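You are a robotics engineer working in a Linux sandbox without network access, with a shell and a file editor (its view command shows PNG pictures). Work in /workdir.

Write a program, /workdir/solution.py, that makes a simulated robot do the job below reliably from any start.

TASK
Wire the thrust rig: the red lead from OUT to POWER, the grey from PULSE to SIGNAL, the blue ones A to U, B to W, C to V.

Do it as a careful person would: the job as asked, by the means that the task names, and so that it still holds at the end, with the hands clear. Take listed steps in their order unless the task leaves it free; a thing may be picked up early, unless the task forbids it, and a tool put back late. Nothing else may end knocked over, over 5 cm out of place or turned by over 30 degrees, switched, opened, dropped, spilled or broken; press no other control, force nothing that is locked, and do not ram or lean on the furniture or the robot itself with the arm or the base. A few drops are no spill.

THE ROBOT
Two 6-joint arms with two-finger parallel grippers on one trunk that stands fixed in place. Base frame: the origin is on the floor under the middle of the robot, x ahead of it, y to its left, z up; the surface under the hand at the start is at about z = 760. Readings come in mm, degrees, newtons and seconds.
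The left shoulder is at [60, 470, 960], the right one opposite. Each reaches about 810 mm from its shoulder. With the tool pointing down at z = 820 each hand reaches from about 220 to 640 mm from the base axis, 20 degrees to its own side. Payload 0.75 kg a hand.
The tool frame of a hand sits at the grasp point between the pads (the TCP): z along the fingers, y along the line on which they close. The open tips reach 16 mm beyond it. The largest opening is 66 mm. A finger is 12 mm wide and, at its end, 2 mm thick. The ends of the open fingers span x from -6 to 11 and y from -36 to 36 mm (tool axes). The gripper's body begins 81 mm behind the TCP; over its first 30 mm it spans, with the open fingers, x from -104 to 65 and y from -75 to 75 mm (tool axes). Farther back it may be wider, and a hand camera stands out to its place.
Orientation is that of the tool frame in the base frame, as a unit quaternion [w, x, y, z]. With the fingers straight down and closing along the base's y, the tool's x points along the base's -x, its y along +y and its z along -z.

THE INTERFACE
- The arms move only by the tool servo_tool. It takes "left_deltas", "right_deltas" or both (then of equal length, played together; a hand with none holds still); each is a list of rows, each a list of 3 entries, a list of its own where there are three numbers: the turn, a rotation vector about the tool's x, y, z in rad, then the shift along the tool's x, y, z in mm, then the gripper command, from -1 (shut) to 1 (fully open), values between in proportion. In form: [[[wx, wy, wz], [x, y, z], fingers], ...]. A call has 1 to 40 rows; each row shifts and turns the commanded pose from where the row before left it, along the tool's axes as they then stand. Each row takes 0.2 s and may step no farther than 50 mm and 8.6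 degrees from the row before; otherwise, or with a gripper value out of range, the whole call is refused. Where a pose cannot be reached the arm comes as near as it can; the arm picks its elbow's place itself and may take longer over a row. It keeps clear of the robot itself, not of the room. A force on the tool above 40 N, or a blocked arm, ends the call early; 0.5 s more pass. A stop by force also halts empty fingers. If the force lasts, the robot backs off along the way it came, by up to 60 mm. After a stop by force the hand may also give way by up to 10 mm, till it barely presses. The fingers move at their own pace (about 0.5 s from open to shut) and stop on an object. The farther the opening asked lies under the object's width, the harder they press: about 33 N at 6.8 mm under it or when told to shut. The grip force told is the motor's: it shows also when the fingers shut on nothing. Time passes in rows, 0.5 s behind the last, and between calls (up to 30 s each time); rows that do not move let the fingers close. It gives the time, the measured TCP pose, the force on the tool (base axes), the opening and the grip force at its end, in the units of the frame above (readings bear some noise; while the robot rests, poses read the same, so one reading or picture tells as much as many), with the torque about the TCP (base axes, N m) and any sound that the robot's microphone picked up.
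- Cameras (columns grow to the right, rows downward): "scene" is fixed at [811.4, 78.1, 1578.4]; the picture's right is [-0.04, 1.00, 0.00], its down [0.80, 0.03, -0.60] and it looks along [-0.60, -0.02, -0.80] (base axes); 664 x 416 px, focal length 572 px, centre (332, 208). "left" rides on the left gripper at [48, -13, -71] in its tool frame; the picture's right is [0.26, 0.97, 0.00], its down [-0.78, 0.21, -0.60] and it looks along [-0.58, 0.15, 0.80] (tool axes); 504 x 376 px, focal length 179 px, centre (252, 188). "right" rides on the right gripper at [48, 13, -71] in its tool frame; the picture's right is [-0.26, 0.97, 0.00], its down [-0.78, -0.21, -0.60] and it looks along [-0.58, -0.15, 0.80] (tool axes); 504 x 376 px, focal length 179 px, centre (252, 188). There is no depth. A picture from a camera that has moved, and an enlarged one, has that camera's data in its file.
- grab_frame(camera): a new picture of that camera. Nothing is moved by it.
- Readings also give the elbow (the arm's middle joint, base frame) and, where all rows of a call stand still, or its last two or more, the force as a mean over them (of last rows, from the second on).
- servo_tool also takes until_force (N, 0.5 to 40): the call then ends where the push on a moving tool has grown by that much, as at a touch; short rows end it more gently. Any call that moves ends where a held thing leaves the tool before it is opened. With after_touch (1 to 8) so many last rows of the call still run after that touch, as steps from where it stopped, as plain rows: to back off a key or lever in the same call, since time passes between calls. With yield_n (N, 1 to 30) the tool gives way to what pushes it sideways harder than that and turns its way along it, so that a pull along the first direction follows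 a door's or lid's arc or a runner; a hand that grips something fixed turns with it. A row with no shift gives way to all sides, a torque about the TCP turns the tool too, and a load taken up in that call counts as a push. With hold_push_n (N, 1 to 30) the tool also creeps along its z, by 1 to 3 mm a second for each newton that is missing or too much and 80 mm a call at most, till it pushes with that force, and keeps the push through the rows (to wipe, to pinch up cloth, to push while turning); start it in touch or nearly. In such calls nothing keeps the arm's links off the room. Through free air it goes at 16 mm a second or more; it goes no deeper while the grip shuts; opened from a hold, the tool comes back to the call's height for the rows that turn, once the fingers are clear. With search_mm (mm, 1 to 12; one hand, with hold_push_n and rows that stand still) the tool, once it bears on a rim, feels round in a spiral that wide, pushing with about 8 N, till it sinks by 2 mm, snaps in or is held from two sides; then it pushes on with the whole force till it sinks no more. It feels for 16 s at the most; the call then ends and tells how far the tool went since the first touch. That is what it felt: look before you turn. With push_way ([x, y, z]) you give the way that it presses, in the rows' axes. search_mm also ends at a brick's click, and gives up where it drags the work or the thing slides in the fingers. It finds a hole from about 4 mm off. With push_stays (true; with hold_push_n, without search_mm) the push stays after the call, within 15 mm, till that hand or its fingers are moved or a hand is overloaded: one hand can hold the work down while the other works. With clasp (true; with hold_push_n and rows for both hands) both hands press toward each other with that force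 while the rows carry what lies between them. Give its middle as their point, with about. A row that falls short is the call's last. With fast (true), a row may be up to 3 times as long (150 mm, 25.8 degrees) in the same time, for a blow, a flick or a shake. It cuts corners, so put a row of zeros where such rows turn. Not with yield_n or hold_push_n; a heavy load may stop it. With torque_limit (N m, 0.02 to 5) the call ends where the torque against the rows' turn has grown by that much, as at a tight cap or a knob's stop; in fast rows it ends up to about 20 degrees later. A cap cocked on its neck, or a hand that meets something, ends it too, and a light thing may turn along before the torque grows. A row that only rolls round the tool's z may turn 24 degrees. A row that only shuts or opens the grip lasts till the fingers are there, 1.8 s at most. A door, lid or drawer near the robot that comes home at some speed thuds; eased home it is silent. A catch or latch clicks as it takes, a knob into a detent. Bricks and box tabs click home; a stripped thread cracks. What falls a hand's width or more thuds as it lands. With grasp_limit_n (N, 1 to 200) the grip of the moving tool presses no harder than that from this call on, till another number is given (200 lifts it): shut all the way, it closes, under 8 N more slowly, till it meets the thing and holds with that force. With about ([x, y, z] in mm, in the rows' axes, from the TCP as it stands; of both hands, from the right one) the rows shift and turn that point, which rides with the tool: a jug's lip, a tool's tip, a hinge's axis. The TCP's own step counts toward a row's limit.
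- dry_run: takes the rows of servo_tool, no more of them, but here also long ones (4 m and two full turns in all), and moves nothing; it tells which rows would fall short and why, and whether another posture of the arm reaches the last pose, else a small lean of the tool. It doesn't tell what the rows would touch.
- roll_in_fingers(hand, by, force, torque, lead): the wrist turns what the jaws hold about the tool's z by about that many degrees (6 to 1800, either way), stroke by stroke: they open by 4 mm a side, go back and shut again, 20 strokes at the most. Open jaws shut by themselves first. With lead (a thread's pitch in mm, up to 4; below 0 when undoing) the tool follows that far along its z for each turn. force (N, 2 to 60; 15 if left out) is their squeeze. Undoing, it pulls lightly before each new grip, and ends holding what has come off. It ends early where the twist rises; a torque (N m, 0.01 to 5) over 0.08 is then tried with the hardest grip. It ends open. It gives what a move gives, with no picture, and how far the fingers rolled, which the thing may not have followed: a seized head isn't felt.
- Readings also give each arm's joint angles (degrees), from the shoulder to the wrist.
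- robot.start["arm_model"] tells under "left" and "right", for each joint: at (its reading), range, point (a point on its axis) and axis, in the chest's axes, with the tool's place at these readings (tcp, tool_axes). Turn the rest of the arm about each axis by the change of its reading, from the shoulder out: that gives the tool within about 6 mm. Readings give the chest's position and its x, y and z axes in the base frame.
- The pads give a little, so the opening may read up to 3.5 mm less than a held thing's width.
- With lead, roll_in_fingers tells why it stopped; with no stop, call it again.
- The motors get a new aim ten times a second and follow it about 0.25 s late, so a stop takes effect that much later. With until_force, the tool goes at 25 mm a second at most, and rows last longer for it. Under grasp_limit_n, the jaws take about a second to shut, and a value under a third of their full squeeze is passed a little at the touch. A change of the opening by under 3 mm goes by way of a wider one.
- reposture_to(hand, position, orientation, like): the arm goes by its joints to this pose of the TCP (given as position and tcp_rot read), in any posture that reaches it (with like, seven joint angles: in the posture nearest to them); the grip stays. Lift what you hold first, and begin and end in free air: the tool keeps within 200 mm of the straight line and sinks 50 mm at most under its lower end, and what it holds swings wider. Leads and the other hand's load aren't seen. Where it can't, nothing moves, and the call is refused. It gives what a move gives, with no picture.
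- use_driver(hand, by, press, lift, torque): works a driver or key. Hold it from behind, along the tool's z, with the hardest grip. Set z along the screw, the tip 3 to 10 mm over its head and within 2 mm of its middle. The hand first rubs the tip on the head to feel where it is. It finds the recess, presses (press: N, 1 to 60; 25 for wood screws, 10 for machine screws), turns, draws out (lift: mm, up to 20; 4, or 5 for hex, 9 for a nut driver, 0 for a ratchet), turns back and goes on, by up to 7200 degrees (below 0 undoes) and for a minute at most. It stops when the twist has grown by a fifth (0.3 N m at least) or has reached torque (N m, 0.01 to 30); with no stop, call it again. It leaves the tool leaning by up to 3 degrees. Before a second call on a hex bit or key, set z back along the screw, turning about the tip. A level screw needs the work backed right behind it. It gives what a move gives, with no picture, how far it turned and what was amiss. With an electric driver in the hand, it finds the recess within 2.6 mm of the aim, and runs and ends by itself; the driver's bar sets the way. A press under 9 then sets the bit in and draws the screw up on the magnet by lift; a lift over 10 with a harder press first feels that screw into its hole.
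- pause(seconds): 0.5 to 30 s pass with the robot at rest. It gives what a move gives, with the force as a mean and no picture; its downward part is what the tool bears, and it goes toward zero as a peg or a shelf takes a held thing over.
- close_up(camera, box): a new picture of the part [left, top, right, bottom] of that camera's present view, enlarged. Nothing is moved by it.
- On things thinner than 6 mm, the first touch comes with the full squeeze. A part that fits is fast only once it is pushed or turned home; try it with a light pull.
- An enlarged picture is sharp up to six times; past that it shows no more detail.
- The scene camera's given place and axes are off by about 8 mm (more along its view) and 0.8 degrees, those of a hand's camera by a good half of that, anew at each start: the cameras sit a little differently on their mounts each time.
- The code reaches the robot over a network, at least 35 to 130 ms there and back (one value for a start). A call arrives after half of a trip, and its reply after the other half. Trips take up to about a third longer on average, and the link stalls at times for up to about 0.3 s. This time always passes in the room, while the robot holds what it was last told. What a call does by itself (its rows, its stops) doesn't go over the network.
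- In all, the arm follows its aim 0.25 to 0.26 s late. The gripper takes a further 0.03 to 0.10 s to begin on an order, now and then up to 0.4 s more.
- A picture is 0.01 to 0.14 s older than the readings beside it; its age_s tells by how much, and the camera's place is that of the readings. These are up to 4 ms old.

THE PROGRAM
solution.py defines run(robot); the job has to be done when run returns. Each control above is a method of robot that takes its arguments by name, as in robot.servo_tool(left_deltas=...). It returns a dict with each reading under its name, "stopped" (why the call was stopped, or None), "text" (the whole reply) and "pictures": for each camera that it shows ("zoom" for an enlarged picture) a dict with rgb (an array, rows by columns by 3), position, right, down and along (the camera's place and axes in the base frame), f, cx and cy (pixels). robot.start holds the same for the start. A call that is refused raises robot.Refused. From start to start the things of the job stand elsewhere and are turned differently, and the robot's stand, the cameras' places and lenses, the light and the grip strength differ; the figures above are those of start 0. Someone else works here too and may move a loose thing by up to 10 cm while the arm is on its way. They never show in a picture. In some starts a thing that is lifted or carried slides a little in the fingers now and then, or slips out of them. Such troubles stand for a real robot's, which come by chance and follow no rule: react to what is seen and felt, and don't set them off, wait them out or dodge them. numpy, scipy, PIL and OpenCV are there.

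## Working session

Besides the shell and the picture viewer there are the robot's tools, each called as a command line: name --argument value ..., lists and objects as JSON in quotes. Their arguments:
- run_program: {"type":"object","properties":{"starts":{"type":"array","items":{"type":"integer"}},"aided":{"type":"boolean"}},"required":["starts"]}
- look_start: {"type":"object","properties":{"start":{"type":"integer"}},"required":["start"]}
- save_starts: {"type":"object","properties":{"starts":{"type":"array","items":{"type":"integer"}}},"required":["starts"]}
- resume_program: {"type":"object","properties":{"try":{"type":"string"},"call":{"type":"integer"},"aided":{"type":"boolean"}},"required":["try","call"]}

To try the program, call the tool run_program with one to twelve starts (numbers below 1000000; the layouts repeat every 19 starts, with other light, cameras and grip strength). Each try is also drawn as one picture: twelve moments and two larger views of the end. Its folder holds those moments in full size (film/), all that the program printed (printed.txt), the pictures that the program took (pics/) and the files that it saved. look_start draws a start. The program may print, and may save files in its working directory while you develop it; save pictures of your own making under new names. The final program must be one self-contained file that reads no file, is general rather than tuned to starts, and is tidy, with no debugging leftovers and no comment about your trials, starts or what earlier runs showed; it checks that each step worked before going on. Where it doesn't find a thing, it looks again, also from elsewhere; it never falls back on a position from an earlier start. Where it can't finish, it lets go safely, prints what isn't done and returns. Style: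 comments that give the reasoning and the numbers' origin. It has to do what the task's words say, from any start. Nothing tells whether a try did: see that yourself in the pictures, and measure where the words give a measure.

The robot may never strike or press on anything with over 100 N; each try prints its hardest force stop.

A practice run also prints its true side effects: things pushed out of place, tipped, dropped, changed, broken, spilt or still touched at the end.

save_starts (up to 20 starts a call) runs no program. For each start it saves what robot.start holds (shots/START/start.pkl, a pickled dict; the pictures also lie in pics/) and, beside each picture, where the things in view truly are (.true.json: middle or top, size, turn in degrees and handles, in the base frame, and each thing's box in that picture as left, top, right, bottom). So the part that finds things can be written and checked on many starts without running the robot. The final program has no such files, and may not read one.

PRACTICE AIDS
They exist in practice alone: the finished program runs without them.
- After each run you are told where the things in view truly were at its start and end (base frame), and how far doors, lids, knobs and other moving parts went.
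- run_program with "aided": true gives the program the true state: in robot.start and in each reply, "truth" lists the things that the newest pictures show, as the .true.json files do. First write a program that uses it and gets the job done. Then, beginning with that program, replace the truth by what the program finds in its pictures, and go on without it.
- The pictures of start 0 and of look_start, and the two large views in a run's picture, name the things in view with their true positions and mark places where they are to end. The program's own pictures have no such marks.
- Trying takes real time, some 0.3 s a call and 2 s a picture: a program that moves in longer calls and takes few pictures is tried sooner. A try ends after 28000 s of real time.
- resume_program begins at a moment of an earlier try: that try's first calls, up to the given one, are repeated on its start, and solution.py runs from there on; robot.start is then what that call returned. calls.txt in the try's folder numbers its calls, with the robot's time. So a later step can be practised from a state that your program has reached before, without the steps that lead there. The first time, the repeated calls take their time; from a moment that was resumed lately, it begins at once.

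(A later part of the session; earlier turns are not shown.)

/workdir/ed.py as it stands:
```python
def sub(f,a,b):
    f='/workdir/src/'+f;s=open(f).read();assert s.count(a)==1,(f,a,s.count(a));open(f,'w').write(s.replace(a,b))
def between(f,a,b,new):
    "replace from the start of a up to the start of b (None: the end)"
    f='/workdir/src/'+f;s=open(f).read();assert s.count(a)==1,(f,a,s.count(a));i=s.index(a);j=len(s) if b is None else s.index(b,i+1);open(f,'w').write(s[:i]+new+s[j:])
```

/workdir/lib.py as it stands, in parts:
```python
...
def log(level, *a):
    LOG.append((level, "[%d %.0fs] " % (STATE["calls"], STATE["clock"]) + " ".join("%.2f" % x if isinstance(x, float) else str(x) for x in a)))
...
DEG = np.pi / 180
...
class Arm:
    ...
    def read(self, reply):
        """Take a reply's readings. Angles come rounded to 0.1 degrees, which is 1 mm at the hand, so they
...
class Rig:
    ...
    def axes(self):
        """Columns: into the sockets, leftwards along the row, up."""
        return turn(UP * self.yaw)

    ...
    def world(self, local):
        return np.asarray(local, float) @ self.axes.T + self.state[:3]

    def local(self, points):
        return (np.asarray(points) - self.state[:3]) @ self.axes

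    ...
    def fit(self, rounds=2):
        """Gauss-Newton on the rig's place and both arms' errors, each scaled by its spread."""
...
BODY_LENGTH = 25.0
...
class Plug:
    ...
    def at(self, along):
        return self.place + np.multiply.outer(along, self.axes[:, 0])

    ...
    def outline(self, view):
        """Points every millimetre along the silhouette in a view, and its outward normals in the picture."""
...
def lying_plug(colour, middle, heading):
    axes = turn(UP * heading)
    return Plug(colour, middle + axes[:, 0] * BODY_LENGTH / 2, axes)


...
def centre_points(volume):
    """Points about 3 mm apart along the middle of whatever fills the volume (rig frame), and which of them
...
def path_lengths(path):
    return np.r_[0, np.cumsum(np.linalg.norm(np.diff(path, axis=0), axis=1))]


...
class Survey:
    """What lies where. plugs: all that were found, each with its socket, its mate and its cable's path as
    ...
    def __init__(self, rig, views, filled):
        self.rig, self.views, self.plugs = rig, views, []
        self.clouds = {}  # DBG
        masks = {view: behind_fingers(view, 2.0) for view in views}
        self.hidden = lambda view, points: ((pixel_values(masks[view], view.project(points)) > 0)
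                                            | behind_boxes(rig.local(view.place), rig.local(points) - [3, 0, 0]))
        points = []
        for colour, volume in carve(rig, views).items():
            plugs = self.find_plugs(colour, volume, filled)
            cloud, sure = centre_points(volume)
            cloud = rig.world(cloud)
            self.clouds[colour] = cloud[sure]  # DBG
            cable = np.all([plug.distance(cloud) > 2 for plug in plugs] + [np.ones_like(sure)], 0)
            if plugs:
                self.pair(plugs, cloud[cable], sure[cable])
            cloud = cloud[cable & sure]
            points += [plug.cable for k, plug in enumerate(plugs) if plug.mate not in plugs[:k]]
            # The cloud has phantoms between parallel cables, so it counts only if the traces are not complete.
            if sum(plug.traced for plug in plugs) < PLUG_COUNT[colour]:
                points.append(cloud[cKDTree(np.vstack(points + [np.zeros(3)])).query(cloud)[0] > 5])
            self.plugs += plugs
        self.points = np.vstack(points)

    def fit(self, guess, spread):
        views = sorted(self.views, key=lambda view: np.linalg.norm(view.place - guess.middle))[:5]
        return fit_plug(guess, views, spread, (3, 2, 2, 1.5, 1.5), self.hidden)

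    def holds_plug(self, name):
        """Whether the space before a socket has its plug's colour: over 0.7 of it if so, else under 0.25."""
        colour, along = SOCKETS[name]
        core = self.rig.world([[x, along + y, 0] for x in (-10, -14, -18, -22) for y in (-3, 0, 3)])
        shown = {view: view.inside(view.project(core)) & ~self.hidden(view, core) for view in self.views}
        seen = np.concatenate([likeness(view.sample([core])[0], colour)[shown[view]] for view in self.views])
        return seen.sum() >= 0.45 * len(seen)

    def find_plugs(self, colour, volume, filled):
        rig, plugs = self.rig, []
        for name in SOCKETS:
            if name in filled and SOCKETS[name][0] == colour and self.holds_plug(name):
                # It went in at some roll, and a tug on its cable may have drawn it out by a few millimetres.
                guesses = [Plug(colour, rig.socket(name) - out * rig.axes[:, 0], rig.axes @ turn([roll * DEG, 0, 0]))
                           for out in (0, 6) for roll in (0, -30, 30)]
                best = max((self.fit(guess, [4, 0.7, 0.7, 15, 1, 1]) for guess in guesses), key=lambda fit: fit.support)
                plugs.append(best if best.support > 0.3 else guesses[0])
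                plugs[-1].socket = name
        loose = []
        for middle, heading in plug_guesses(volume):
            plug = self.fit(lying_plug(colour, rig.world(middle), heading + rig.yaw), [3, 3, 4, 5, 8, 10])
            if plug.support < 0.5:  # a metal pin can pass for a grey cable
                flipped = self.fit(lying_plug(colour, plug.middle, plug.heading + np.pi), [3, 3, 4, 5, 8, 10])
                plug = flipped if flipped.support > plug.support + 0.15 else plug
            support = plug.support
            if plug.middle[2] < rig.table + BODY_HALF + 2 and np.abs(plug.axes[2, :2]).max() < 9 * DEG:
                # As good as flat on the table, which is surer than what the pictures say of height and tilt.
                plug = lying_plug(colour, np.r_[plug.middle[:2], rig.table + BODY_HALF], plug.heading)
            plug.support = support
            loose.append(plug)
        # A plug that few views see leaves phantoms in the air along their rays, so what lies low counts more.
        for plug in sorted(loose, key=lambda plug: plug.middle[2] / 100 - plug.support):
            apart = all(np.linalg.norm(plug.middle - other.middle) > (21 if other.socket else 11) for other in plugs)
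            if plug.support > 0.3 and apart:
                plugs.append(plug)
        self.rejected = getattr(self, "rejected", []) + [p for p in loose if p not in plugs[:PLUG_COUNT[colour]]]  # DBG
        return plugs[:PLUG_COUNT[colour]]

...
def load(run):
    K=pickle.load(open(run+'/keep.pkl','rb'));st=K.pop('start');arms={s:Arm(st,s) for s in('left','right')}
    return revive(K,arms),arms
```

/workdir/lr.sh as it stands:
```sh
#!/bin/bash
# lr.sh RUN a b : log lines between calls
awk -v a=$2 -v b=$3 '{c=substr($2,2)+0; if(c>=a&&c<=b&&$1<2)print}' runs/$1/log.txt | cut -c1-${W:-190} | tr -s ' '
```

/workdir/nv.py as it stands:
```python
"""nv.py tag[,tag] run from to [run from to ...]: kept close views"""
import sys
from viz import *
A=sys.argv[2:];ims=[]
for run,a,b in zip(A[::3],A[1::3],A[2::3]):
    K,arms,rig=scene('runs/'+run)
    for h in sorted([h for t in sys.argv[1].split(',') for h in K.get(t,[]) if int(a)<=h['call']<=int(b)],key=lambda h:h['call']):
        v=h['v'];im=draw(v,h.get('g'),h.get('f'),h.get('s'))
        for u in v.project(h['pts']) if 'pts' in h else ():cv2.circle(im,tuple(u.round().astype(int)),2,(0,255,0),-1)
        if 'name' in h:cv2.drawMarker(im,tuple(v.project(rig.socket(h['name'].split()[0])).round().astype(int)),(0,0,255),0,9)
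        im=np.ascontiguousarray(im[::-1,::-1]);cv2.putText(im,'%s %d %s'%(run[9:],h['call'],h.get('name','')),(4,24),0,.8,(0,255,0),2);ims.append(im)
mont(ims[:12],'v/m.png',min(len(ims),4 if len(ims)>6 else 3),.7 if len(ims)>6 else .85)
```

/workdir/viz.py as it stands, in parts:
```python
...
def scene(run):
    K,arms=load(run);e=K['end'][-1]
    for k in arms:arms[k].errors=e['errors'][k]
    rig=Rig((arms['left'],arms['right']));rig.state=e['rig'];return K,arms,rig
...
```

View /workdir/v/m.png

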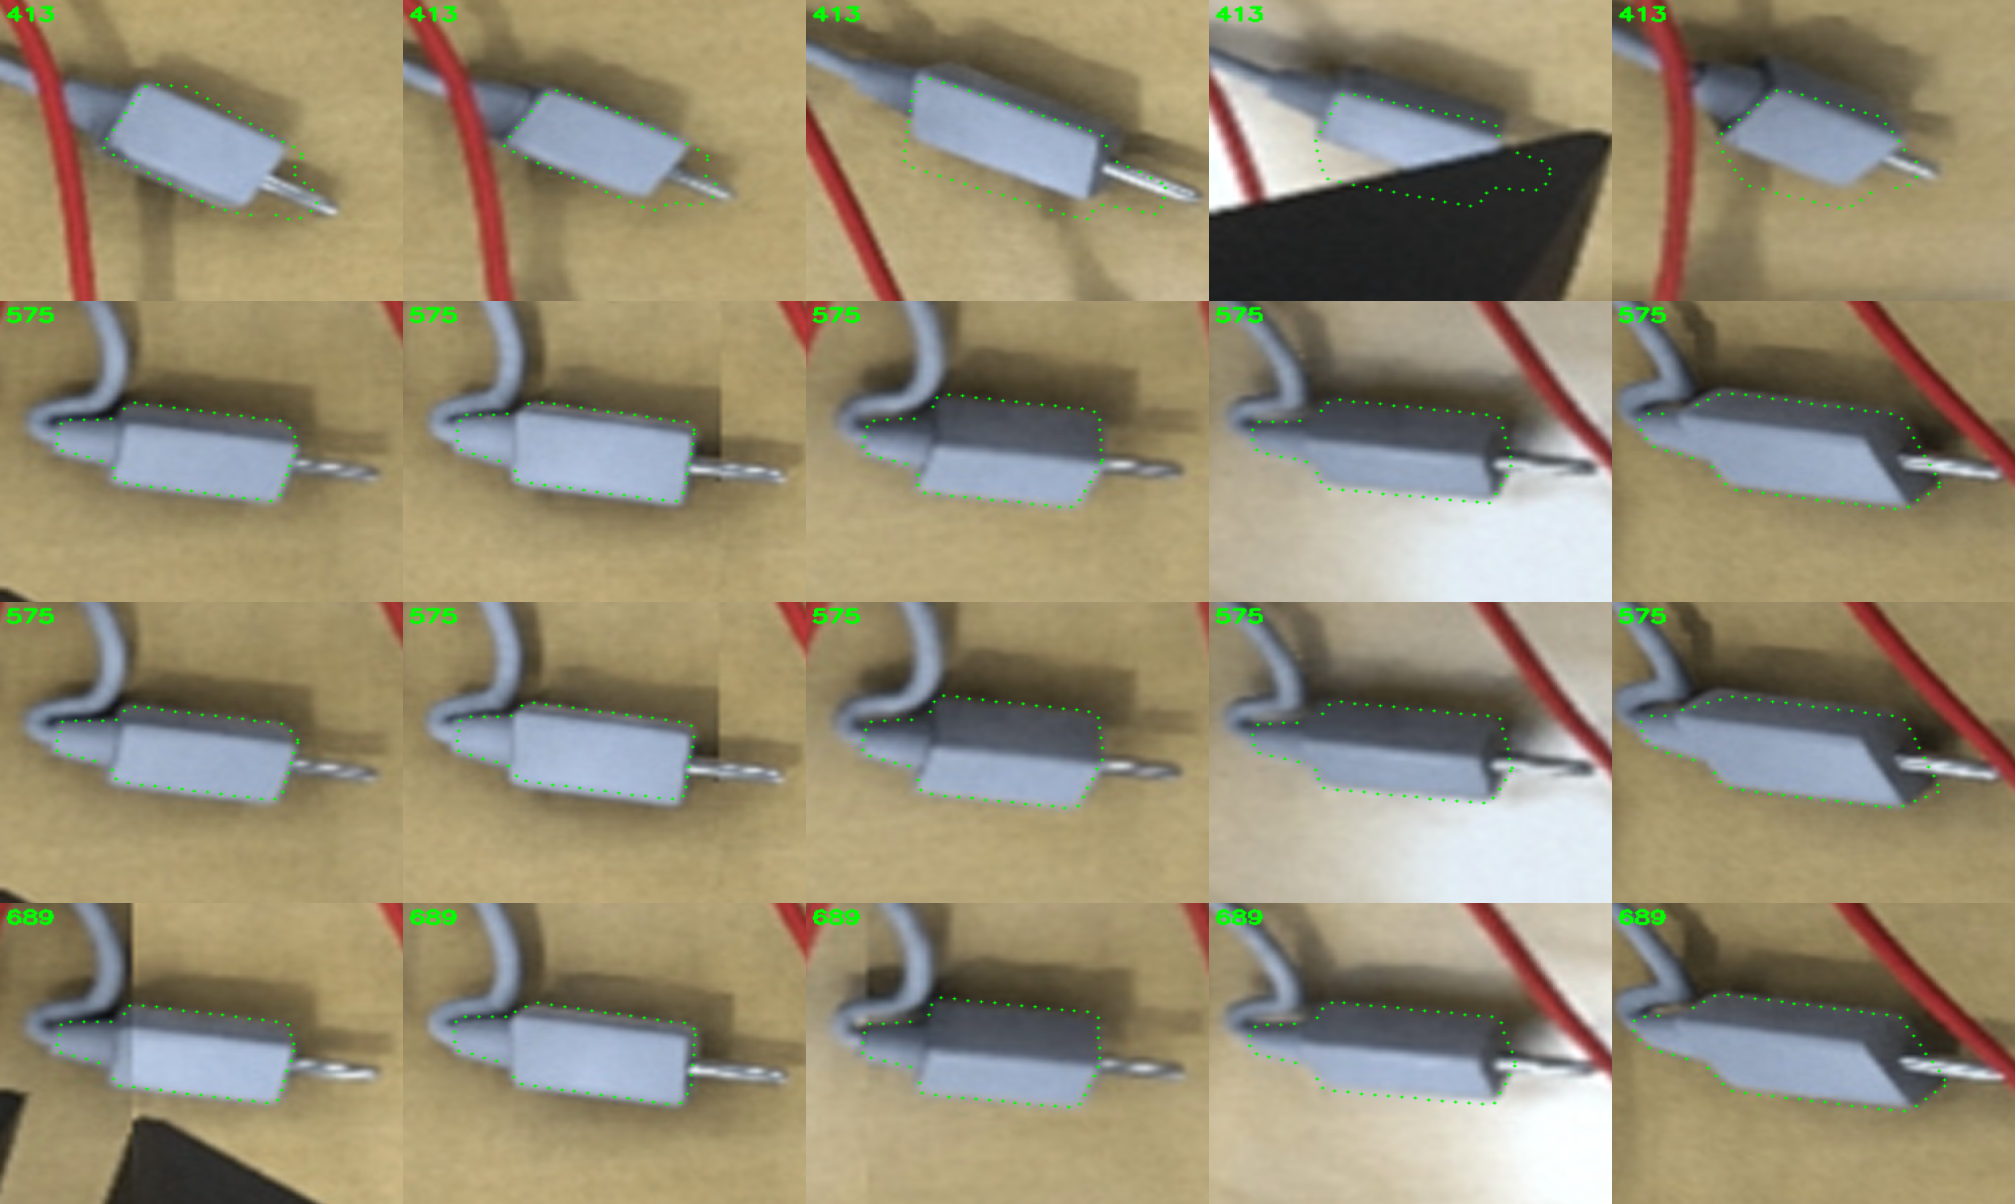

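```bash
cd /workdir && cat > rg.py <<'E'
import glob,re
for f in sorted(glob.glob('runs/0[23]*/log.txt')):
    L=open(f).read().split('\n')
    for k,l in enumerate(L):
        if 'REGRIP' in l:
            nxt=[x for x in L[k+1:] if x.startswith('0')][:1]
            m=re.search(r'advance \[\s*([\d.]+).*?-> (\[.*?\])',L[k-1])
            print(f[5:-8],l[2:],m and (m[1],re.sub(r'\s+',' ',m[2])),'=>',nxt[0].split('] ',1)[1][:40] if nxt else '')
E
python3 rg.py; cat > lo.py <<'E'
import glob,re
n=0;o=[]
for f in sorted(glob.glob('runs/02[3-9]*/log.txt')+glob.glob('runs/03*/log.txt')):
    for l in open(f):
        if 'SURVEY' in l:
            n+=1
            P=re.findall(r'([rgb])([A-Z]*)\((-?\d+),(-?\d+),([\d.]+)\|(-?\d+) s([\d.]+) L(\d+)/(\d+)',l)
            bad=[p for p in P if not p[1] and (float(p[6])<0.56 or int(p[7])<40)]
            if bad or len(P)<10:o.append((f[5:-8],l.split()[1][1:],len(P),' '.join('%s%s/L%s'%(p[0],p[6],p[7]) for p in bad)))
print(n,len(o))
import pickle;pickle.dump(o,open('cache/low.pkl','wb'))
import itertools
for r,g in itertools.groupby(o,lambda x:x[0]):print(r,' | '.join('%s n%d %s'%x[1:] for x in g)[:230])
E
python3 lo.py
```

```text
024_start73 [302 420s] REGRIP OUT ('11.5', '[ 8.43 -0.49 0.67]') => SEATED OUT 0
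024_start73 [408 572s] REGRIP PULSE ('15.5', '[11.83 -0.91 1.35]') => REGRIP PULSE
024_start73 [415 582s] REGRIP PULSE ('15.5', '[11.99 -0.8 1.04]') => REGRIP PULSE
024_start73 [439 623s] REGRIP PULSE ('15.5', '[10.8 -1.11 0.2 ]') => SEATED PULSE 1
024_start80 [399 517s] REGRIP SIGNAL ('15.5', '[11.3 -1.35 1.75]') => SEATED SIGNAL 1
024_start80 [456 591s] REGRIP PULSE ('15.5', '[12.64 -0.86 0.15]') => SEATED PULSE 0
024_start81 [437 554s] REGRIP PULSE ('15.5', '[12.63 0.51 0.9 ]') => SEATED PULSE 0
024_start81 [530 692s] REGRIP A ('13.5', '[9.64 0.42 1.03]') => REGRIP A
024_start81 [537 704s] REGRIP A ('13.5', '[13.41 -1.39 4.37]') => TROUBLE the plug has slipped from the fi
024_start81 [621 802s] REGRIP A ('13.5', '[12.91 2.01 4.24]') => SURVEY m112 rss403 rOUT(-13,244,36.2|0 s
024_start81 [667 859s] REGRIP A ('13.5', '[12.27 1.66 3.66]') => REGRIP A
024_start81 [674 870s] REGRIP A ('13.5', '[12.2 1.37 4.01]') => SURVEY m109 rss403 rOUT(-13,245,36.2|0 s
024_start81 [836 1098s] REGRIP W ('13.5', '[10.21 -0.18 0.36]') => SEATED W 0
024_start81 [930 1232s] REGRIP C ('13.5', '[11.18 0.33 1.75]') => SEATED C 0
024_start84 [540 754s] REGRIP A ('13.5', '[12.36 -0.55 0.45]') => SEATED A 0
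025_start87 [387 529s] REGRIP SIGNAL ('15.5', '[11.32 -0.22 1.71]') => SEATED SIGNAL 0
025_start87 [445 609s] REGRIP PULSE ('15.5', '[14.31 0.78 1.43]') => SEATED PULSE 0
025_start88 [640 834s] REGRIP W ('13.5', '[12.14 0.31 0.48]') => SEATED W 0
025_start89 [888 1126s] REGRIP V ('13.5', '[11.06 0.06 0.8 ]') => SEATED V 0
025_start91 [808 1033s] REGRIP V ('13.5', '[12.38 0.29 0.65]') => SEATED V 0
025_start92 [607 851s] REGRIP W ('13.5', '[ 9.92 -0.81 -0.21]') => SEATED W 0
025_start94 [636 822s] REGRIP W ('13.5', '[10.79 -1.28 0.04]') => SEATED W 0
030_start119 [491 640s] REGRIP A ('13.5', '[10.15 -0.58 1.61]') => SEATED A 0
030_start120 [740 1077s] REGRIP C ('13.5', '[7.87 1.2 0.26]') => SEATED C 0
030_start127 [529 728s] REGRIP A ('13.5', '[ 9.62 -0.35 -1.22]') => SEATED A 0
030_start135 [751 1002s] REGRIP W ('13.5', '[10.99 -0.53 1.09]') => SEATED W 0
031_start192 [436 607s] REGRIP PULSE ('15.5', '[19.48 3.9 0.66]') => REGRIP PULSE
031_start192 [444 620s] REGRIP PULSE ('15.5', '[20.12 1.6 0.99]') => REGRIP PULSE
031_start192 [468 654s] REGRIP PULSE ('15.5', '[21.79 3.93 2.81]') => TROUBLE the plug has slipped from the fi
031_start192 [712 938s] REGRIP PULSE ('15.5', '[20.54 4.42 1. ]') => TROUBLE the plug has slipped from the fi
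031_start196 [870 1150s] REGRIP B ('13.5', '[11.63 0.34 0.25]') => SEATED B 0
031_start201 [542 726s] REGRIP U ('13.5', '[12.17 0. 0.71]') => SEATED U 0
031_start208 [492 644s] REGRIP A ('13.5', '[12.28 0.24 1.33]') => SEATED A 0
031_start221 [538 738s] REGRIP U ('13.5', '[ 9.77 0.92 -0.15]') => SEATED U 0
1160 502
023_start61 82 n10 r0.50/L314 r0.40/L314 g0.45/L226 g0.38/L7 b0.54/L111 | 118 n10 r0.50/L312 r0.44/L312 g0.40/L314 b0.55/L176 | 154 n10 r0.50/L313 r0.41/L313 g0.53/L313 g0.42/L313 b0.54/L313 | 190 n10 r0.52/L312 r0.45/L312 g0.48/L314 g0.40/L3
023_start62 82 n10 b0.54/L310 b0.54/L311 | 154 n10 b0.55/L310 | 226 n10 r0.55/L310 g0.49/L310 | 328 n10 g0.49/L312 | 378 n10 g0.48/L312 | 420 n10 g0.49/L312
023_start63 82 n10 b0.65/L14 b0.52/L313 | 551 n10 b0.54/L313 | 655 n10 b0.45/L310 | 691 n10 b0.50/L309 | 728 n10 b0.60/L24 b0.51/L68 | 969 n10 b0.53/L312
023_start64 82 n10 b0.46/L312 | 119 n10 b0.46/L312 | 155 n10 b0.47/L312
023_start65 82 n10 b0.54/L313
023_start66 82 n10 b0.45/L313 | 119 n10 b0.48/L314 | 531 n10 g0.42/L314
023_start67 82 n10 g0.45/L312 b0.54/L313 b0.52/L313 | 227 n10 b0.52/L312 | 263 n10 b0.54/L312 | 313 n10 b0.53/L313 | 415 n10 b0.51/L313
023_start68 82 n10 b0.54/L312 b0.54/L312 b0.46/L312 | 119 n10 b0.53/L312 b0.53/L312 b0.53/L312 b0.52/L312 b0.50/L311 b0.46/L311 | 153 n10 b0.55/L313 b0.54/L313 b0.54/L312 b0.53/L312 b0.47/L312 | 189 n10 b0.51/L311 b0.50/L312 b0.48/L311 | 225 
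023_start69 119 n10 b0.52/L161 | 155 n10 b0.54/L311 b0.31/L20 | 191 n10 b0.34/L19 | 228 n10 b0.54/L314 b0.37/L153 | 264 n10 b0.55/L311 | 314 n10 b0.55/L310 b0.55/L314 | 366 n10 b0.47/L310 | 418 n10 b0.54/L313 b0.48/L310 | 469 n10 b0.53/L309 |
023_start71 82 n10 r0.73/L0 | 119 n10 r0.75/L0 | 155 n10 r0.77/L0 | 191 n10 r0.75/L0 | 227 n10 r0.78/L0 | 265 n10 r0.50/L308 | 301 n10 r0.54/L311
023_start72 82 n10 r0.79/L0 | 118 n10 r0.50/L0 | 154 n10 r0.77/L0 b0.54/L313 | 190 n10 r0.49/L0 b0.55/L314 | 227 n10 r0.45/L0 b0.52/L314 | 314 n10 b0.55/L313 b0.53/L314 | 365 n10 b0.53/L314 | 416 n10 g0.37/L315 b0.55/L314 | 451 n10 b0.52/L313
024_start73 82 n10 b0.51/L314 | 118 n10 b0.54/L312 b0.50/L313 | 154 n10 b0.54/L312 b0.49/L311 | 190 n10 b0.55/L312 b0.54/L312 b0.53/L312 | 227 n10 g0.55/L310 b0.55/L311 b0.53/L312 | 278 n10 b0.52/L311 b0.50/L312 | 335 n10 b0.55/L311 b0.51/L31
024_start74 82 n10 r0.71/L0 | 119 n10 b0.51/L311 | 155 n10 r0.66/L0 b0.54/L311 | 191 n10 b0.50/L311 | 227 n10 b0.55/L311 b0.55/L312 | 277 n10 b0.55/L311 b0.54/L311 b0.46/L312 | 378 n10 g0.53/L313 b0.52/L311 b0.52/L311 | 416 n10 g0.48/L313 b0.
024_start75 82 n10 b0.55/L313 | 119 n10 b0.55/L313 | 155 n10 b0.55/L313 | 191 n10 b0.53/L313 | 414 n10 g0.52/L314
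024_start76 82 n10 b0.55/L313 b0.49/L312 b0.46/L312 b0.44/L312 | 118 n10 b0.53/L312 b0.52/L312 b0.52/L311 b0.51/L311 | 154 n10 b0.53/L312 b0.53/L311 b0.50/L311 b0.48/L313 b0.31/L313 | 191 n10 b0.50/L313 b0.49/L312 b0.37/L313 | 227 n10 b0.45/L
024_start78 82 n10 r0.50/L306 g0.54/L313 b0.46/L311 | 119 n10 r0.54/L309 r0.52/L309 g0.53/L313 b0.54/L312 | 155 n10 r0.52/L308 r0.49/L308 g0.55/L310 g0.48/L310 | 191 n10 r0.50/L310 g0.53/L313 | 227 n10 g0.55/L312 | 327 n10 g0.54/L313
024_start79 119 n10 b0.54/L312 | 155 n10 b0.47/L135 | 191 n10 b0.51/L312
024_start80 82 n10 g0.47/L313 b0.50/L313 | 118 n10 g0.49/L313 b0.54/L313 | 154 n10 r0.54/L310 g0.46/L313 | 190 n10 r0.54/L310 g0.44/L312 | 227 n10 r0.50/L310 g0.54/L312 | 263 n10 r0.55/L311 b0.52/L313 | 313 n10 g0.51/L312 | 363 n10 g0.54/L313
024_start81 82 n10 g0.52/L311 b0.55/L311 b0.52/L311 b0.52/L310 | 118 n10 b0.53/L311 | 154 n10 r0.54/L310 g0.54/L311 | 190 n10 r0.52/L311 g0.55/L311 | 226 n10 r0.45/L310 g0.49/L311 b0.55/L311 | 263 n10 r0.53/L310 g0.46/L313 | 313 n10 g0.44/L31
024_start82 155 n10 b0.54/L311 b0.48/L108 | 191 n10 b0.55/L107 | 380 n10 g0.54/L313 | 430 n10 b0.54/L310
024_start83 82 n10 b0.53/L322 b0.38/L312 b0.37/L312 | 119 n10 b0.55/L322 b0.44/L311 b0.38/L311 | 155 n10 b0.52/L311 b0.40/L312 b0.38/L312 | 518 n10 b0.46/L313
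025_start85 82 n10 r0.52/L311 | 119 n10 r0.48/L311 | 155 n10 r0.48/L311 | 191 n10 r0.53/L311 | 227 n10 r0.49/L311
025_start86 82 n10 b0.55/L312 b0.54/L313 b0.52/L313 | 118 n10 b0.54/L312 b0.50/L312 | 154 n10 b0.52/L312 b0.50/L311 b0.49/L311 b0.49/L312 | 190 n10 b0.53/L312 b0.50/L312 b0.49/L311 b0.46/L311 | 227 n10 b0.54/L311 b0.52/L312 b0.52/L312 b0.51/L
025_start87 82 n10 b0.55/L312 b0.51/L312 | 119 n10 b0.53/L312 b0.48/L312 | 155 n10 b0.55/L313 b0.50/L313 | 191 n10 b0.54/L312 b0.53/L313 b0.50/L313 | 227 n10 b0.53/L312 | 263 n10 b0.55/L312 b0.55/L311 | 313 n10 b0.51/L310 | 363 n10 b0.55/L310
025_start88 82 n10 b0.55/L314 b0.52/L314 b0.51/L312 | 119 n10 g0.49/L312 b0.53/L314 b0.52/L311 b0.52/L313 b0.48/L311 | 155 n10 g0.42/L315 b0.55/L310 b0.54/L310 b0.49/L310 b0.43/L312 | 191 n9 g0.50/L312 b0.53/L310 | 227 n10 g0.40/L312 b0.49/L3
025_start89 82 n10 b0.49/L311 | 118 n10 b0.52/L312 b0.50/L312 | 154 n10 b0.54/L312 b0.50/L312 b0.47/L312 | 190 n10 b0.55/L311 b0.52/L313 b0.50/L312 b0.47/L312 | 227 n10 b0.55/L311 b0.55/L310 b0.54/L311 b0.53/L311 | 263 n10 b0.55/L311 b0.53/L3
025_start90 82 n10 r0.85/L0 | 119 n10 r0.84/L0 g0.48/L0 | 155 n10 r0.85/L0 | 191 n10 r0.81/L0 | 227 n10 r0.87/L0 g0.34/L314 | 265 n10 r0.45/L306 | 301 n10 g0.49/L307 | 337 n10 r0.53/L137 | 372 n10 b0.55/L312 | 424 n9 g0.32/L244 | 474 n9 g0.37
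025_start91 82 n10 r0.52/L0 | 118 n10 r0.58/L0 b0.49/L314 | 154 n10 r0.73/L0 | 190 n10 r0.56/L0 | 227 n10 r0.77/L0 b0.49/L314 | 313 n10 b0.51/L313 | 363 n10 b0.48/L314 | 448 n10 b0.55/L314 | 498 n10 b0.50/L314
025_start92 82 n10 b0.53/L312 b0.48/L312 b0.45/L312 b0.41/L312 | 118 n10 b0.54/L312 b0.54/L315 b0.50/L313 b0.47/L312 | 154 n10 b0.54/L312 b0.51/L312 b0.51/L313 b0.50/L312 | 191 n10 b0.53/L312 b0.52/L312 b0.50/L312 b0.49/L313 b0.40/L312 | 227 
025_start93 82 n10 r0.63/L0 b0.53/L311 | 119 n10 r0.72/L0 | 155 n10 r0.65/L0 | 191 n10 r0.57/L0 b0.54/L313 b0.53/L313 b0.49/L312 b0.49/L312 b0.49/L312 b0.43/L312 | 227 n10 r0.55/L308 r0.53/L308 b0.53/L311 b0.52/L311 b0.51/L311 | 277 n10 b0.55
025_start94 314 n10 b0.54/L312 b0.54/L314 | 363 n10 b0.55/L312
025_start95 82 n10 b0.51/L313 | 154 n10 b0.43/L313 | 191 n10 r0.46/L310 g0.55/L311 b0.46/L313 | 227 n10 b0.50/L313 | 263 n10 r0.52/L310 b0.42/L312 | 364 n10 g0.54/L309 b0.45/L313 | 414 n10 b0.50/L313 | 465 n10 b0.49/L312
025_start96 118 n10 b0.51/L313 b0.47/L313 | 154 n10 b0.52/L313 | 190 n10 b0.52/L312 | 263 n10 b0.47/L313 | 314 n10 b0.55/L313 b0.55/L313 | 365 n10 b0.55/L312 b0.55/L313 | 416 n10 b0.54/L313 | 465 n10 b0.54/L312 b0.52/L312 | 515 n10 b0.54/L312
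026_start88 328 n10 g0.47/L312 b0.53/L310 b0.51/L311 b0.50/L311
027_start88 328 n10 g0.43/L313 b0.49/L310 b0.49/L310 | 367 n10 g0.38/L312 b0.53/L310 b0.52/L311 b0.46/L311
029_start97 277 n10 g0.53/L312 g0.52/L312 | 327 n10 g0.54/L311 | 378 n10 g0.52/L313 | 415 n10 g0.52/L313 | 450 n10 g0.45/L314 | 550 n10 b0.50/L313 | 701 n10 b0.55/L311
030_start120 118 n10 b0.35/L129
030_start122 119 n10 g0.47/L312 | 191 n10 g0.52/L312 | 242 n10 g0.55/L312 | 291 n10 g0.55/L312 b0.55/L313 | 342 n10 b0.55/L311 b0.55/L312 | 393 n10 b0.52/L311 | 444 n10 b0.55/L311 | 496 n10 b0.55/L312
030_start123 82 n10 r0.54/L311
030_start125 155 n10 b0.54/L313
030_start126 82 n10 b0.55/L312 | 155 n9 b0.53/L312 b0.50/L311 | 191 n9 b0.55/L313 b0.53/L313 b0.49/L312 | 227 n10 b0.53/L313 b0.52/L310 b0.44/L310 | 277 n10 b0.53/L314 b0.51/L311 b0.48/L309 b0.47/L314 b0.47/L309 b0.47/L311 | 327 n10 b0.55/L311
030_start127 82 n10 b0.55/L311 b0.55/L312 b0.54/L312 b0.52/L313 | 118 n10 b0.55/L313 | 154 n10 b0.55/L313 | 227 n10 b0.52/L312 | 403 n10 b0.54/L310 | 800 n10 b0.55/L313
030_start128 82 n10 r0.79/L0 b0.55/L312 b0.49/L312 | 119 n10 r0.71/L0 b0.46/L312 | 155 n10 r0.68/L0 b0.45/L312 | 191 n10 r0.80/L0 b0.49/L312 b0.48/L312 | 227 n10 r0.76/L0 b0.52/L311 | 265 n10 r0.36/L311 b0.51/L311 | 301 n10 r0.55/L310 | 337 n1
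030_start135 82 n10 r0.55/L308 g0.55/L313 b0.47/L312 | 119 n10 g0.55/L312 b0.55/L312 b0.53/L312 b0.48/L312 | 155 n10 r0.53/L309 g0.54/L311 | 191 n10 r0.55/L310 g0.54/L311 | 330 n10 g0.54/L310 | 380 n10 g0.42/L315 | 537 n10 b0.52/L311
030_start154 155 n10 g0.54/L310 | 191 n10 g0.55/L311 | 279 n10 g0.47/L311 | 330 n10 g0.52/L310 | 393 n10 g0.52/L314 | 517 n10 b0.42/L162
030_start173 82 n10 g0.54/L312 | 119 n10 r0.46/L308 | 191 n10 g0.49/L310 | 227 n10 g0.55/L310 | 278 n10 g0.55/L310 | 377 n10 g0.54/L314 | 536 n10 b0.44/L318
031_start192 191 n10 g0.55/L313 | 263 n10 g0.54/L311 | 413 n10 g0.54/L0 | 501 n10 g0.31/L8 | 537 n10 g0.47/L10 | 575 n9  | 600 n9  | 625 n9  | 664 n9  | 689 n10 g0.30/L10 | 781 n10 g0.70/L0 | 819 n10 g0.30/L13 | 870 n10 g0.31/L9 | 921 n10 g0.3
031_start194 82 n10 r0.48/L311 r0.45/L311 g0.42/L313 g0.35/L313 b0.54/L106 b0.54/L177 | 118 n10 r0.49/L310 r0.46/L310 g0.50/L313 g0.35/L313 | 154 n10 r0.47/L312 r0.46/L312 g0.36/L313 | 190 n10 r0.51/L309 r0.50/L309 g0.54/L312 g0.35/L312 | 227 
031_start196 82 n10 b0.68/L13 b0.47/L314 | 118 n10 b0.49/L127 | 154 n10 b0.54/L78 b0.46/L133 | 188 n10 b0.48/L118 | 224 n10 b0.54/L313 b0.50/L312 | 261 n10 b0.53/L311 b0.52/L312 | 311 n10 b0.55/L311 b0.53/L310 | 362 n10 b0.54/L314 b0.48/L311 |
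031_start197 82 n10 r0.53/L312 b0.39/L313 | 119 n10 b0.43/L312 | 155 n10 b0.55/L312 b0.42/L312
031_start198 192 n10 b0.51/L312 b0.50/L98
031_start200 82 n10 b0.54/L312 | 155 n10 r0.54/L309 b0.55/L312 b0.53/L313 b0.50/L312 | 227 n10 b0.52/L311 | 264 n10 g0.52/L310 g0.51/L310 b0.55/L311 | 300 n10 b0.55/L314 b0.53/L311 | 351 n10 b0.48/L310 | 401 n9 g0.55/L310 g0.55/L310 b0.54/L314
031_start201 82 n10 b0.53/L312 | 119 n10 b0.55/L313 b0.53/L312 b0.51/L312 | 156 n10 b0.48/L312 | 228 n10 b0.52/L313 b0.49/L313 | 264 n10 b0.53/L312 b0.49/L312 | 314 n10 b0.54/L313 b0.48/L313 | 365 n10 b0.55/L313 b0.52/L313 | 416 n10 b0.51/L313
031_start202 82 n10 b0.52/L312 | 155 n10 b0.47/L310 | 192 n10 b0.53/L312 b0.47/L310 | 228 n10 b0.53/L312 b0.52/L312 b0.50/L310 | 264 n10 b0.46/L310 | 314 n10 b0.55/L312 b0.44/L310 | 364 n10 b0.55/L311 b0.52/L312 b0.51/L312 b0.50/L311 | 415 n10
031_start208 82 n10 b0.54/L312 | 119 n10 b0.54/L312 b0.52/L312 | 155 n10 b0.53/L312 b0.53/L312 b0.50/L312 | 191 n10 b0.54/L312 b0.53/L312 | 263 n10 b0.52/L313 | 365 n10 b0.55/L312 b0.54/L312 | 416 n10 b0.55/L312 b0.54/L313 | 467 n10 b0.55/L312
031_start211 82 n10 r0.53/L307 | 192 n10 r0.52/L307 b0.54/L312 | 417 n10 g0.41/L314 b0.54/L312
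031_start221 155 n10 b0.55/L314 | 228 n10 b0.55/L311 | 264 n10 b0.53/L311 | 314 n10 b0.55/L311 | 465 n10 b0.54/L312 | 572 n10 b0.50/L311
```

```bash
cd /workdir && cp lib.py cache/lib031.py && python3 - <<'E'
from ed import *
sub('60_survey.py','''            plugs = self.find_plugs(colour, volume, filled)
            cloud, sure = centre_points(volume)
            cloud = rig.world(cloud)
''','''            cloud, sure = centre_points(volume)
            cloud = rig.world(cloud)
            plugs = self.find_plugs(colour, volume, cloud[sure], filled)
''')
sub('60_survey.py','''    def holds_plug(self, name):''','''    def fit_loose(self, guess, cloud):
        """A guess may lie end for end, as a metal pin can pass for a grey cable, or be off along the plug, as a
        kink can pass for more of the body. Only a cable goes on for 24 mm, which counts for more than the outline."""
        def has_cable(plug):
            return np.any(np.linalg.norm((cloud - plug.at(-BODY_LENGTH - 24)) * [1, 1, 0.5], axis=1) < 7.5)

        def fit_from(along, about):
            middle = guess.middle + along * guess.axes[:, 0]
            return self.fit(lying_plug(guess.colour, middle, guess.heading + about), [3, 3, 4, 5, 8, 10])

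        fits = [fit_from(0, 0)]
        if fits[0].support < 0.5 or not has_cable(fits[0]):
            fits.append(fit_from(0, np.pi))
        if 0.18 < max(fit.support for fit in fits) < 0.36:
            fits += [fit_from(along, about) for along in (-9, 9) for about in (0, np.pi)]
        return max(fits, key=lambda fit: fit.support + (fit.support > 0.3) * (0.3 * has_cable(fit) + 0.08 * (fit is fits[0])))

    def holds_plug(self, name):''')
sub('60_survey.py','def find_plugs(self, colour, volume, filled):','def find_plugs(self, colour, volume, cloud, filled):')
between('60_survey.py','            plug = self.fit(lying_plug(colour, rig.world(middle), heading + rig.yaw), [3, 3, 4, 5, 8, 10])','            support = plug.support','''            plug = self.fit_loose(lying_plug(colour, rig.world(middle), heading + rig.yaw), cloud)
''')
E
python3 build.py dbg
cat > cs.py <<'E'
"""cs.py k: old against new survey on the doubtful ones (half k)"""
import sys,pickle,time,re,importlib.util
from viz import *
sp=importlib.util.spec_from_file_location('old','cache/lib031.py');old=importlib.util.module_from_spec(sp);sp.loader.exec_module(old)
import lib
o=pickle.load(open('cache/low.pkl','rb'))
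def pick(x):
    P=re.findall(r'([rgb])([\d.]+)/L(\d+)',x[3])
    return x[2]<10 or any(float(s)<0.40 or (int(L)<40 and c!='r') for c,s,L in P) or (x[1]=='82' and any(int(L)<40 for c,s,L in P))
o=[x for x in o if pick(x)]
runs=sorted({x[0] for x in o})[int(sys.argv[1])::2]
T=[0,0];n=0
d=lambda S,p:'%s(%d,%d,%d|%d s%.2f L%d)'%(p.colour[0],*(S.rig.local(p.middle)+[0,0,35]),p.heading/DEG,p.support,path_lengths(p.cable)[-1])
real=lib.carve
for run in runs:
    try:K,arms,rig=scene('runs/'+run)
    except Exception as e:continue
    for h in K['survey']:
        if (run,str(h['call'])) not in [x[:2] for x in o]:continue
        vol=real(rig,h['views']);lib.carve=old.carve=lambda *a:vol
        t=time.time();A=old.Survey(rig,h['views'],set(h['filled']));T[0]+=time.time()-t
        t=time.time();B=Survey(rig,h['views'],set(h['filled']));T[1]+=time.time()-t;n+=1
        same=lambda p,S:any(q.colour==p.colour and np.linalg.norm(q.tip-p.tip)<4 for q in S.plugs)
        a=[d(A,p) for p in A.plugs if not same(p,B)];b=[d(B,p) for p in B.plugs if not same(p,A)]
        if a or b:print(run,h['call'],'traced',sum(p.traced for p in A.plugs),sum(p.traced for p in B.plugs),' '.join(a),'=>',' '.join(b),flush=True)
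print(n,T)
E
(OMP_NUM_THREADS=1 timeout 560 python3 cs.py 0 > v/cs0.txt 2>&1 & OMP_NUM_THREADS=1 timeout 560 python3 cs.py 1 > v/cs1.txt 2>&1; wait); cat v/cs0.txt v/cs1.txt | cut -c1-200
```

```text
023_start69 191 traced 8 8 b(-80,-160,6|-66 s0.34 L19) => b(-80,-159,6|104 s0.47 L150)
030_start126 155 traced 8 10  => b(-79,-159,6|106 s0.37 L311)
030_start126 191 traced 8 10  => b(-79,-159,6|107 s0.33 L312)
030_start126 499 traced 8 10  => b(-92,-307,6|89 s0.30 L312)
030_start126 561 traced 6 8  => b(-92,-307,6|89 s0.32 L311)
030_start126 586 traced 6 6 b(-117,-74,6|-110 s0.32 L0) => b(-116,-72,6|67 s0.43 L144)
030_start126 708 traced 6 8  => b(-86,-319,6|105 s0.37 L308)
030_start126 858 traced 6 8 b(-88,-285,6|57 s0.35 L0) => b(-89,-287,6|-121 s0.44 L312)
025_start90 119 traced 6 8 g(-162,340,8|91 s0.46 L0) g(-95,325,6|-90 s0.32 L174) => g(-162,341,6|-88 s0.69 L309) g(-95,332,6|-93 s0.64 L309)
025_start90 227 traced 8 8 g(-162,336,6|-89 s0.35 L322) => g(-162,341,6|-88 s0.72 L317)
025_start90 424 traced 6 8 g(-162,337,6|-88 s0.32 L244) => g(-95,332,6|-93 s0.70 L309) g(-162,342,6|-88 s0.67 L309)
025_start90 474 traced 8 10  => g(-95,332,6|-93 s0.59 L314)
21 [30.376823663711548, 32.02457332611084]
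```

```bash
cd /workdir; ls runs/*/keep.pkl | wc -l; free -m; df -h . | tail -1; sed -i 's/^runs=sorted.*/runs=[r for r in sorted({x[0] for x in o}) if re.search(sys.argv[1],r)]/' cs.py; (OMP_NUM_THREADS=1 timeout 500 python3 cs.py 031_start19 > v/cs0.txt 2>&1; echo rc $?;  OMP_NUM_THREADS=1 timeout 200 python3 cs.py '031_start2' > v/cs1.txt 2>&1; wait); cat v/cs0.txt v/cs1.txt | cut -c1-200
```

```text
157
               total        used        free      shared  buff/cache   available
Mem:            3984         405        3356          13         518        3579
Swap:              0           0           0
/dev/vda        252G   22G   60G  27% /
rc 0
031_start192 413 traced 8 10 g(-87,260,6|-117 s0.53 L0) => g(-86,260,6|62 s0.36 L315)
031_start192 575 traced 8 8  => g(-101,182,7|81 s0.54 L0)
031_start192 600 traced 8 8  => g(-101,182,6|81 s0.55 L0)
031_start192 625 traced 8 8 g(-103,172,7|-98 s0.30 L9) => g(-101,183,8|81 s0.52 L19)
031_start192 664 traced 8 8  => g(-101,182,8|82 s0.53 L0)
031_start192 689 traced 8 8  => g(-101,182,8|80 s0.54 L0)
031_start192 819 traced 8 8  => g(-93,188,6|109 s0.61 L0)
031_start192 870 traced 8 8 g(-89,176,6|-68 s0.31 L9) => g(-93,188,6|109 s0.57 L0)
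031_start192 921 traced 8 8 g(-89,176,6|-67 s0.31 L11) => g(-93,188,6|110 s0.59 L0)
031_start192 1021 traced 8 8 g(-89,177,6|-68 s0.30 L11) => g(-93,188,6|110 s0.57 L0)
031_start192 1158 traced 8 8 g(-89,176,6|-68 s0.31 L9) => g(-93,188,6|110 s0.61 L0)
26 [65.57809162139893, 70.18204712867737]
031_start200 655 traced 8 10  => b(-81,-273,6|45 s0.68 L313)
031_start200 680 traced 8 10  => b(-81,-274,6|45 s0.68 L312)
3 [8.429419994354248, 9.7638418674469]
```

```bash
cd /workdir && W=150 ./lr.sh 031_start211 466 530 | cut -c3- | grep -v "advance \[-8.5\|advance \[-3\." | head -60; python3 nv.py near,held 031_start211 474 512
```

```text
[468 624s] SURVEY m70 rss368 rOUT(-13,245,36.0|0 s0.60 L309/49) rPOWER(-13,83,35.4|0 s0.67 L309/49) gPULSE(-13,155,35.3|0 s0.61 L313/24) gSIGNAL(-12
[468 624s] first end 0.98
[468 624s] PLUG A [-140.17 -59.81] cost 0.00 right pitch 20 open 26 pad [-13. -2.] lean 0 roll 21
[470 639s] hover [ 0.89 -0.28 -0.8 ] 5.70 [ 2.98 -1.69] 0.97
[472 641s] hover [ 1.13 0.55 -1.75] 4.75 [ 3.55 -4.98] 0.92
[473 643s] down [ 4.16 -1.86 1.89]
[475 646s] width 11.90
[479 654s] held [-2.08 0.3 3.92] [ -0.09 -12.12 0.19] 0.95 11.90
[482 659s] advance [-5 0 0] 0 -> [-3.07 -1.04 -0.01] [-0.99 -2.15 0.36] [-11.8 -11. -2.4] 
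[483 659s] pin [-0.07 -0.9 1.59] [np.float64(16.93126549868706), np.float64(0.0)]
[485 662s] advance [-1.2 0. 0. ] 0 -> [-1.51 -0.76 -0.59] [-1.05 -2.32 -0.17] [-9.6 -8.7 -2.2] 
[486 664s] advance [4. 0. 0.] 0 -> [-1.02 0.95 -0.54] [-1.2 -2.07 -0.66] [-12.9 -9.4 4.4] 
[488 674s] advance [6. 0. 1.] 0 -> [-1.55 2.34 -2.89] [-1.33 -1.58 -1.05] [-22.9 -21. 1.7] wiggle
[490 676s] advance [-8. 2.34 -2.89] 0 -> [-6.78 0.28 -6.51] [-2.06 -1.03 -0.93] [17.5 19.5 -6.1] 
[492 677s] held [-0.51 0.47 -0.96] [-0.04 0.08 -0.05] 1.00 11.90
[495 682s] advance [-5 0 0] 0 -> [-4.73 -1.06 -0.2 ] [-1.19 1.61 0.37] [-14.6 -14.4 4.1] 
[496 682s] pin [ 0.05 -0.97 1.35] [np.float64(8.971020834148302), np.float64(0.6824294024312874)]
[498 685s] advance [-1.2 0. 0.4] 0 -> [-1.9 0.08 0.1 ] [-1.02 1.38 0.18] [-17.7 -16.1 2.2] 
[499 686s] advance [4. 0. 0.4] 0 -> [-1.97 2.73 -0.56] [-1.06 1.59 0.12] [-24.1 -19.5 3.4] 
[501 698s] advance [6. 0. 1.4] 0 -> [-1.7 3.27 0.38] [-1.01 1.91 -0.29] [-15.6 -13.8 3.8] wiggle
[503 699s] advance [-8. 3.27 0.38] 0 -> [-7.44 4.12 -0.9 ] [-1.41 2.35 -0.19] [18.1 19.1 -5.3] 
[505 700s] held [-0.4 0.53 -0.95] [-0.03 0.12 -0.11] 1.00 11.90
[508 705s] advance [-5 0 0] 0 -> [-4.03 -0.48 1.05] [-0.75 0.61 0.7 ] [-5.6 -5.6 3.5] 
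[509 705s] pin [ 0.02 -1.04 1.53] [np.float64(15.908969107482342), np.float64(0.0625)]
[511 708s] advance [-1.2 -0.2 0.6] 0 -> [-2.32 0.62 -1.2 ] [-0.89 0.74 0.82] [-20.3 -19.6 2.2] 
[512 710s] advance [ 4. -0.2 0.6] 0 -> [-2.14 1.82 -2.1 ] [-1.1 1.09 0.92] [-23.9 -19.5 2.5] 
[514 722s] advance [ 6. -0.2 1.6] 0 -> [-2.26 3.52 -2. ] [-1. 1.23 0.78] [-24. -21.5 1.4] wiggle
[516 723s] advance [-8. 3.52 -2. ] 0 -> [-8.51 1.88 -2.86] [-1.48 1.63 1.09] [19.4 18.8 -5.6] 
[518 725s] held [-0.45 0.54 -1.26] [-0.02 0.7 -0.14] 0.98 11.90
[521 729s] advance [-5 0 0] 0 -> [-3.82 -0.52 -0.38] [-1.02 1.19 0.87] [-15.6 -15.6 2. ] 
[522 729s] pin [ 0.05 -1.18 1.49] [np.float64(14.099846720259453), np.float64(0.25003544653073617)]
[524 732s] advance [-1.2 -0.2 0.6] 0 -> [-2.75 0.42 0.59] [-1.06 1.34 1.27] [-18.7 -17.4 3.3] 
[525 734s] advance [ 4. -0.2 0.6] 0 -> [-2.57 1.77 -1.33] [-1.07 1.51 1.35] [-23.3 -18.8 3.9] 
[527 746s] advance [ 6. -0.2 1.6] 0 -> [-2.9 2.96 -2.08] [-1.02 1.66 1.08] [-21.9 -21.9 3.1] wiggle
[529 748s] advance [-8. 2.96 -2.08] 0 -> [-7.7 2.24 -1.53] [-1.28 1.96 1.52] [15.2 15.4 -7.2] 
```

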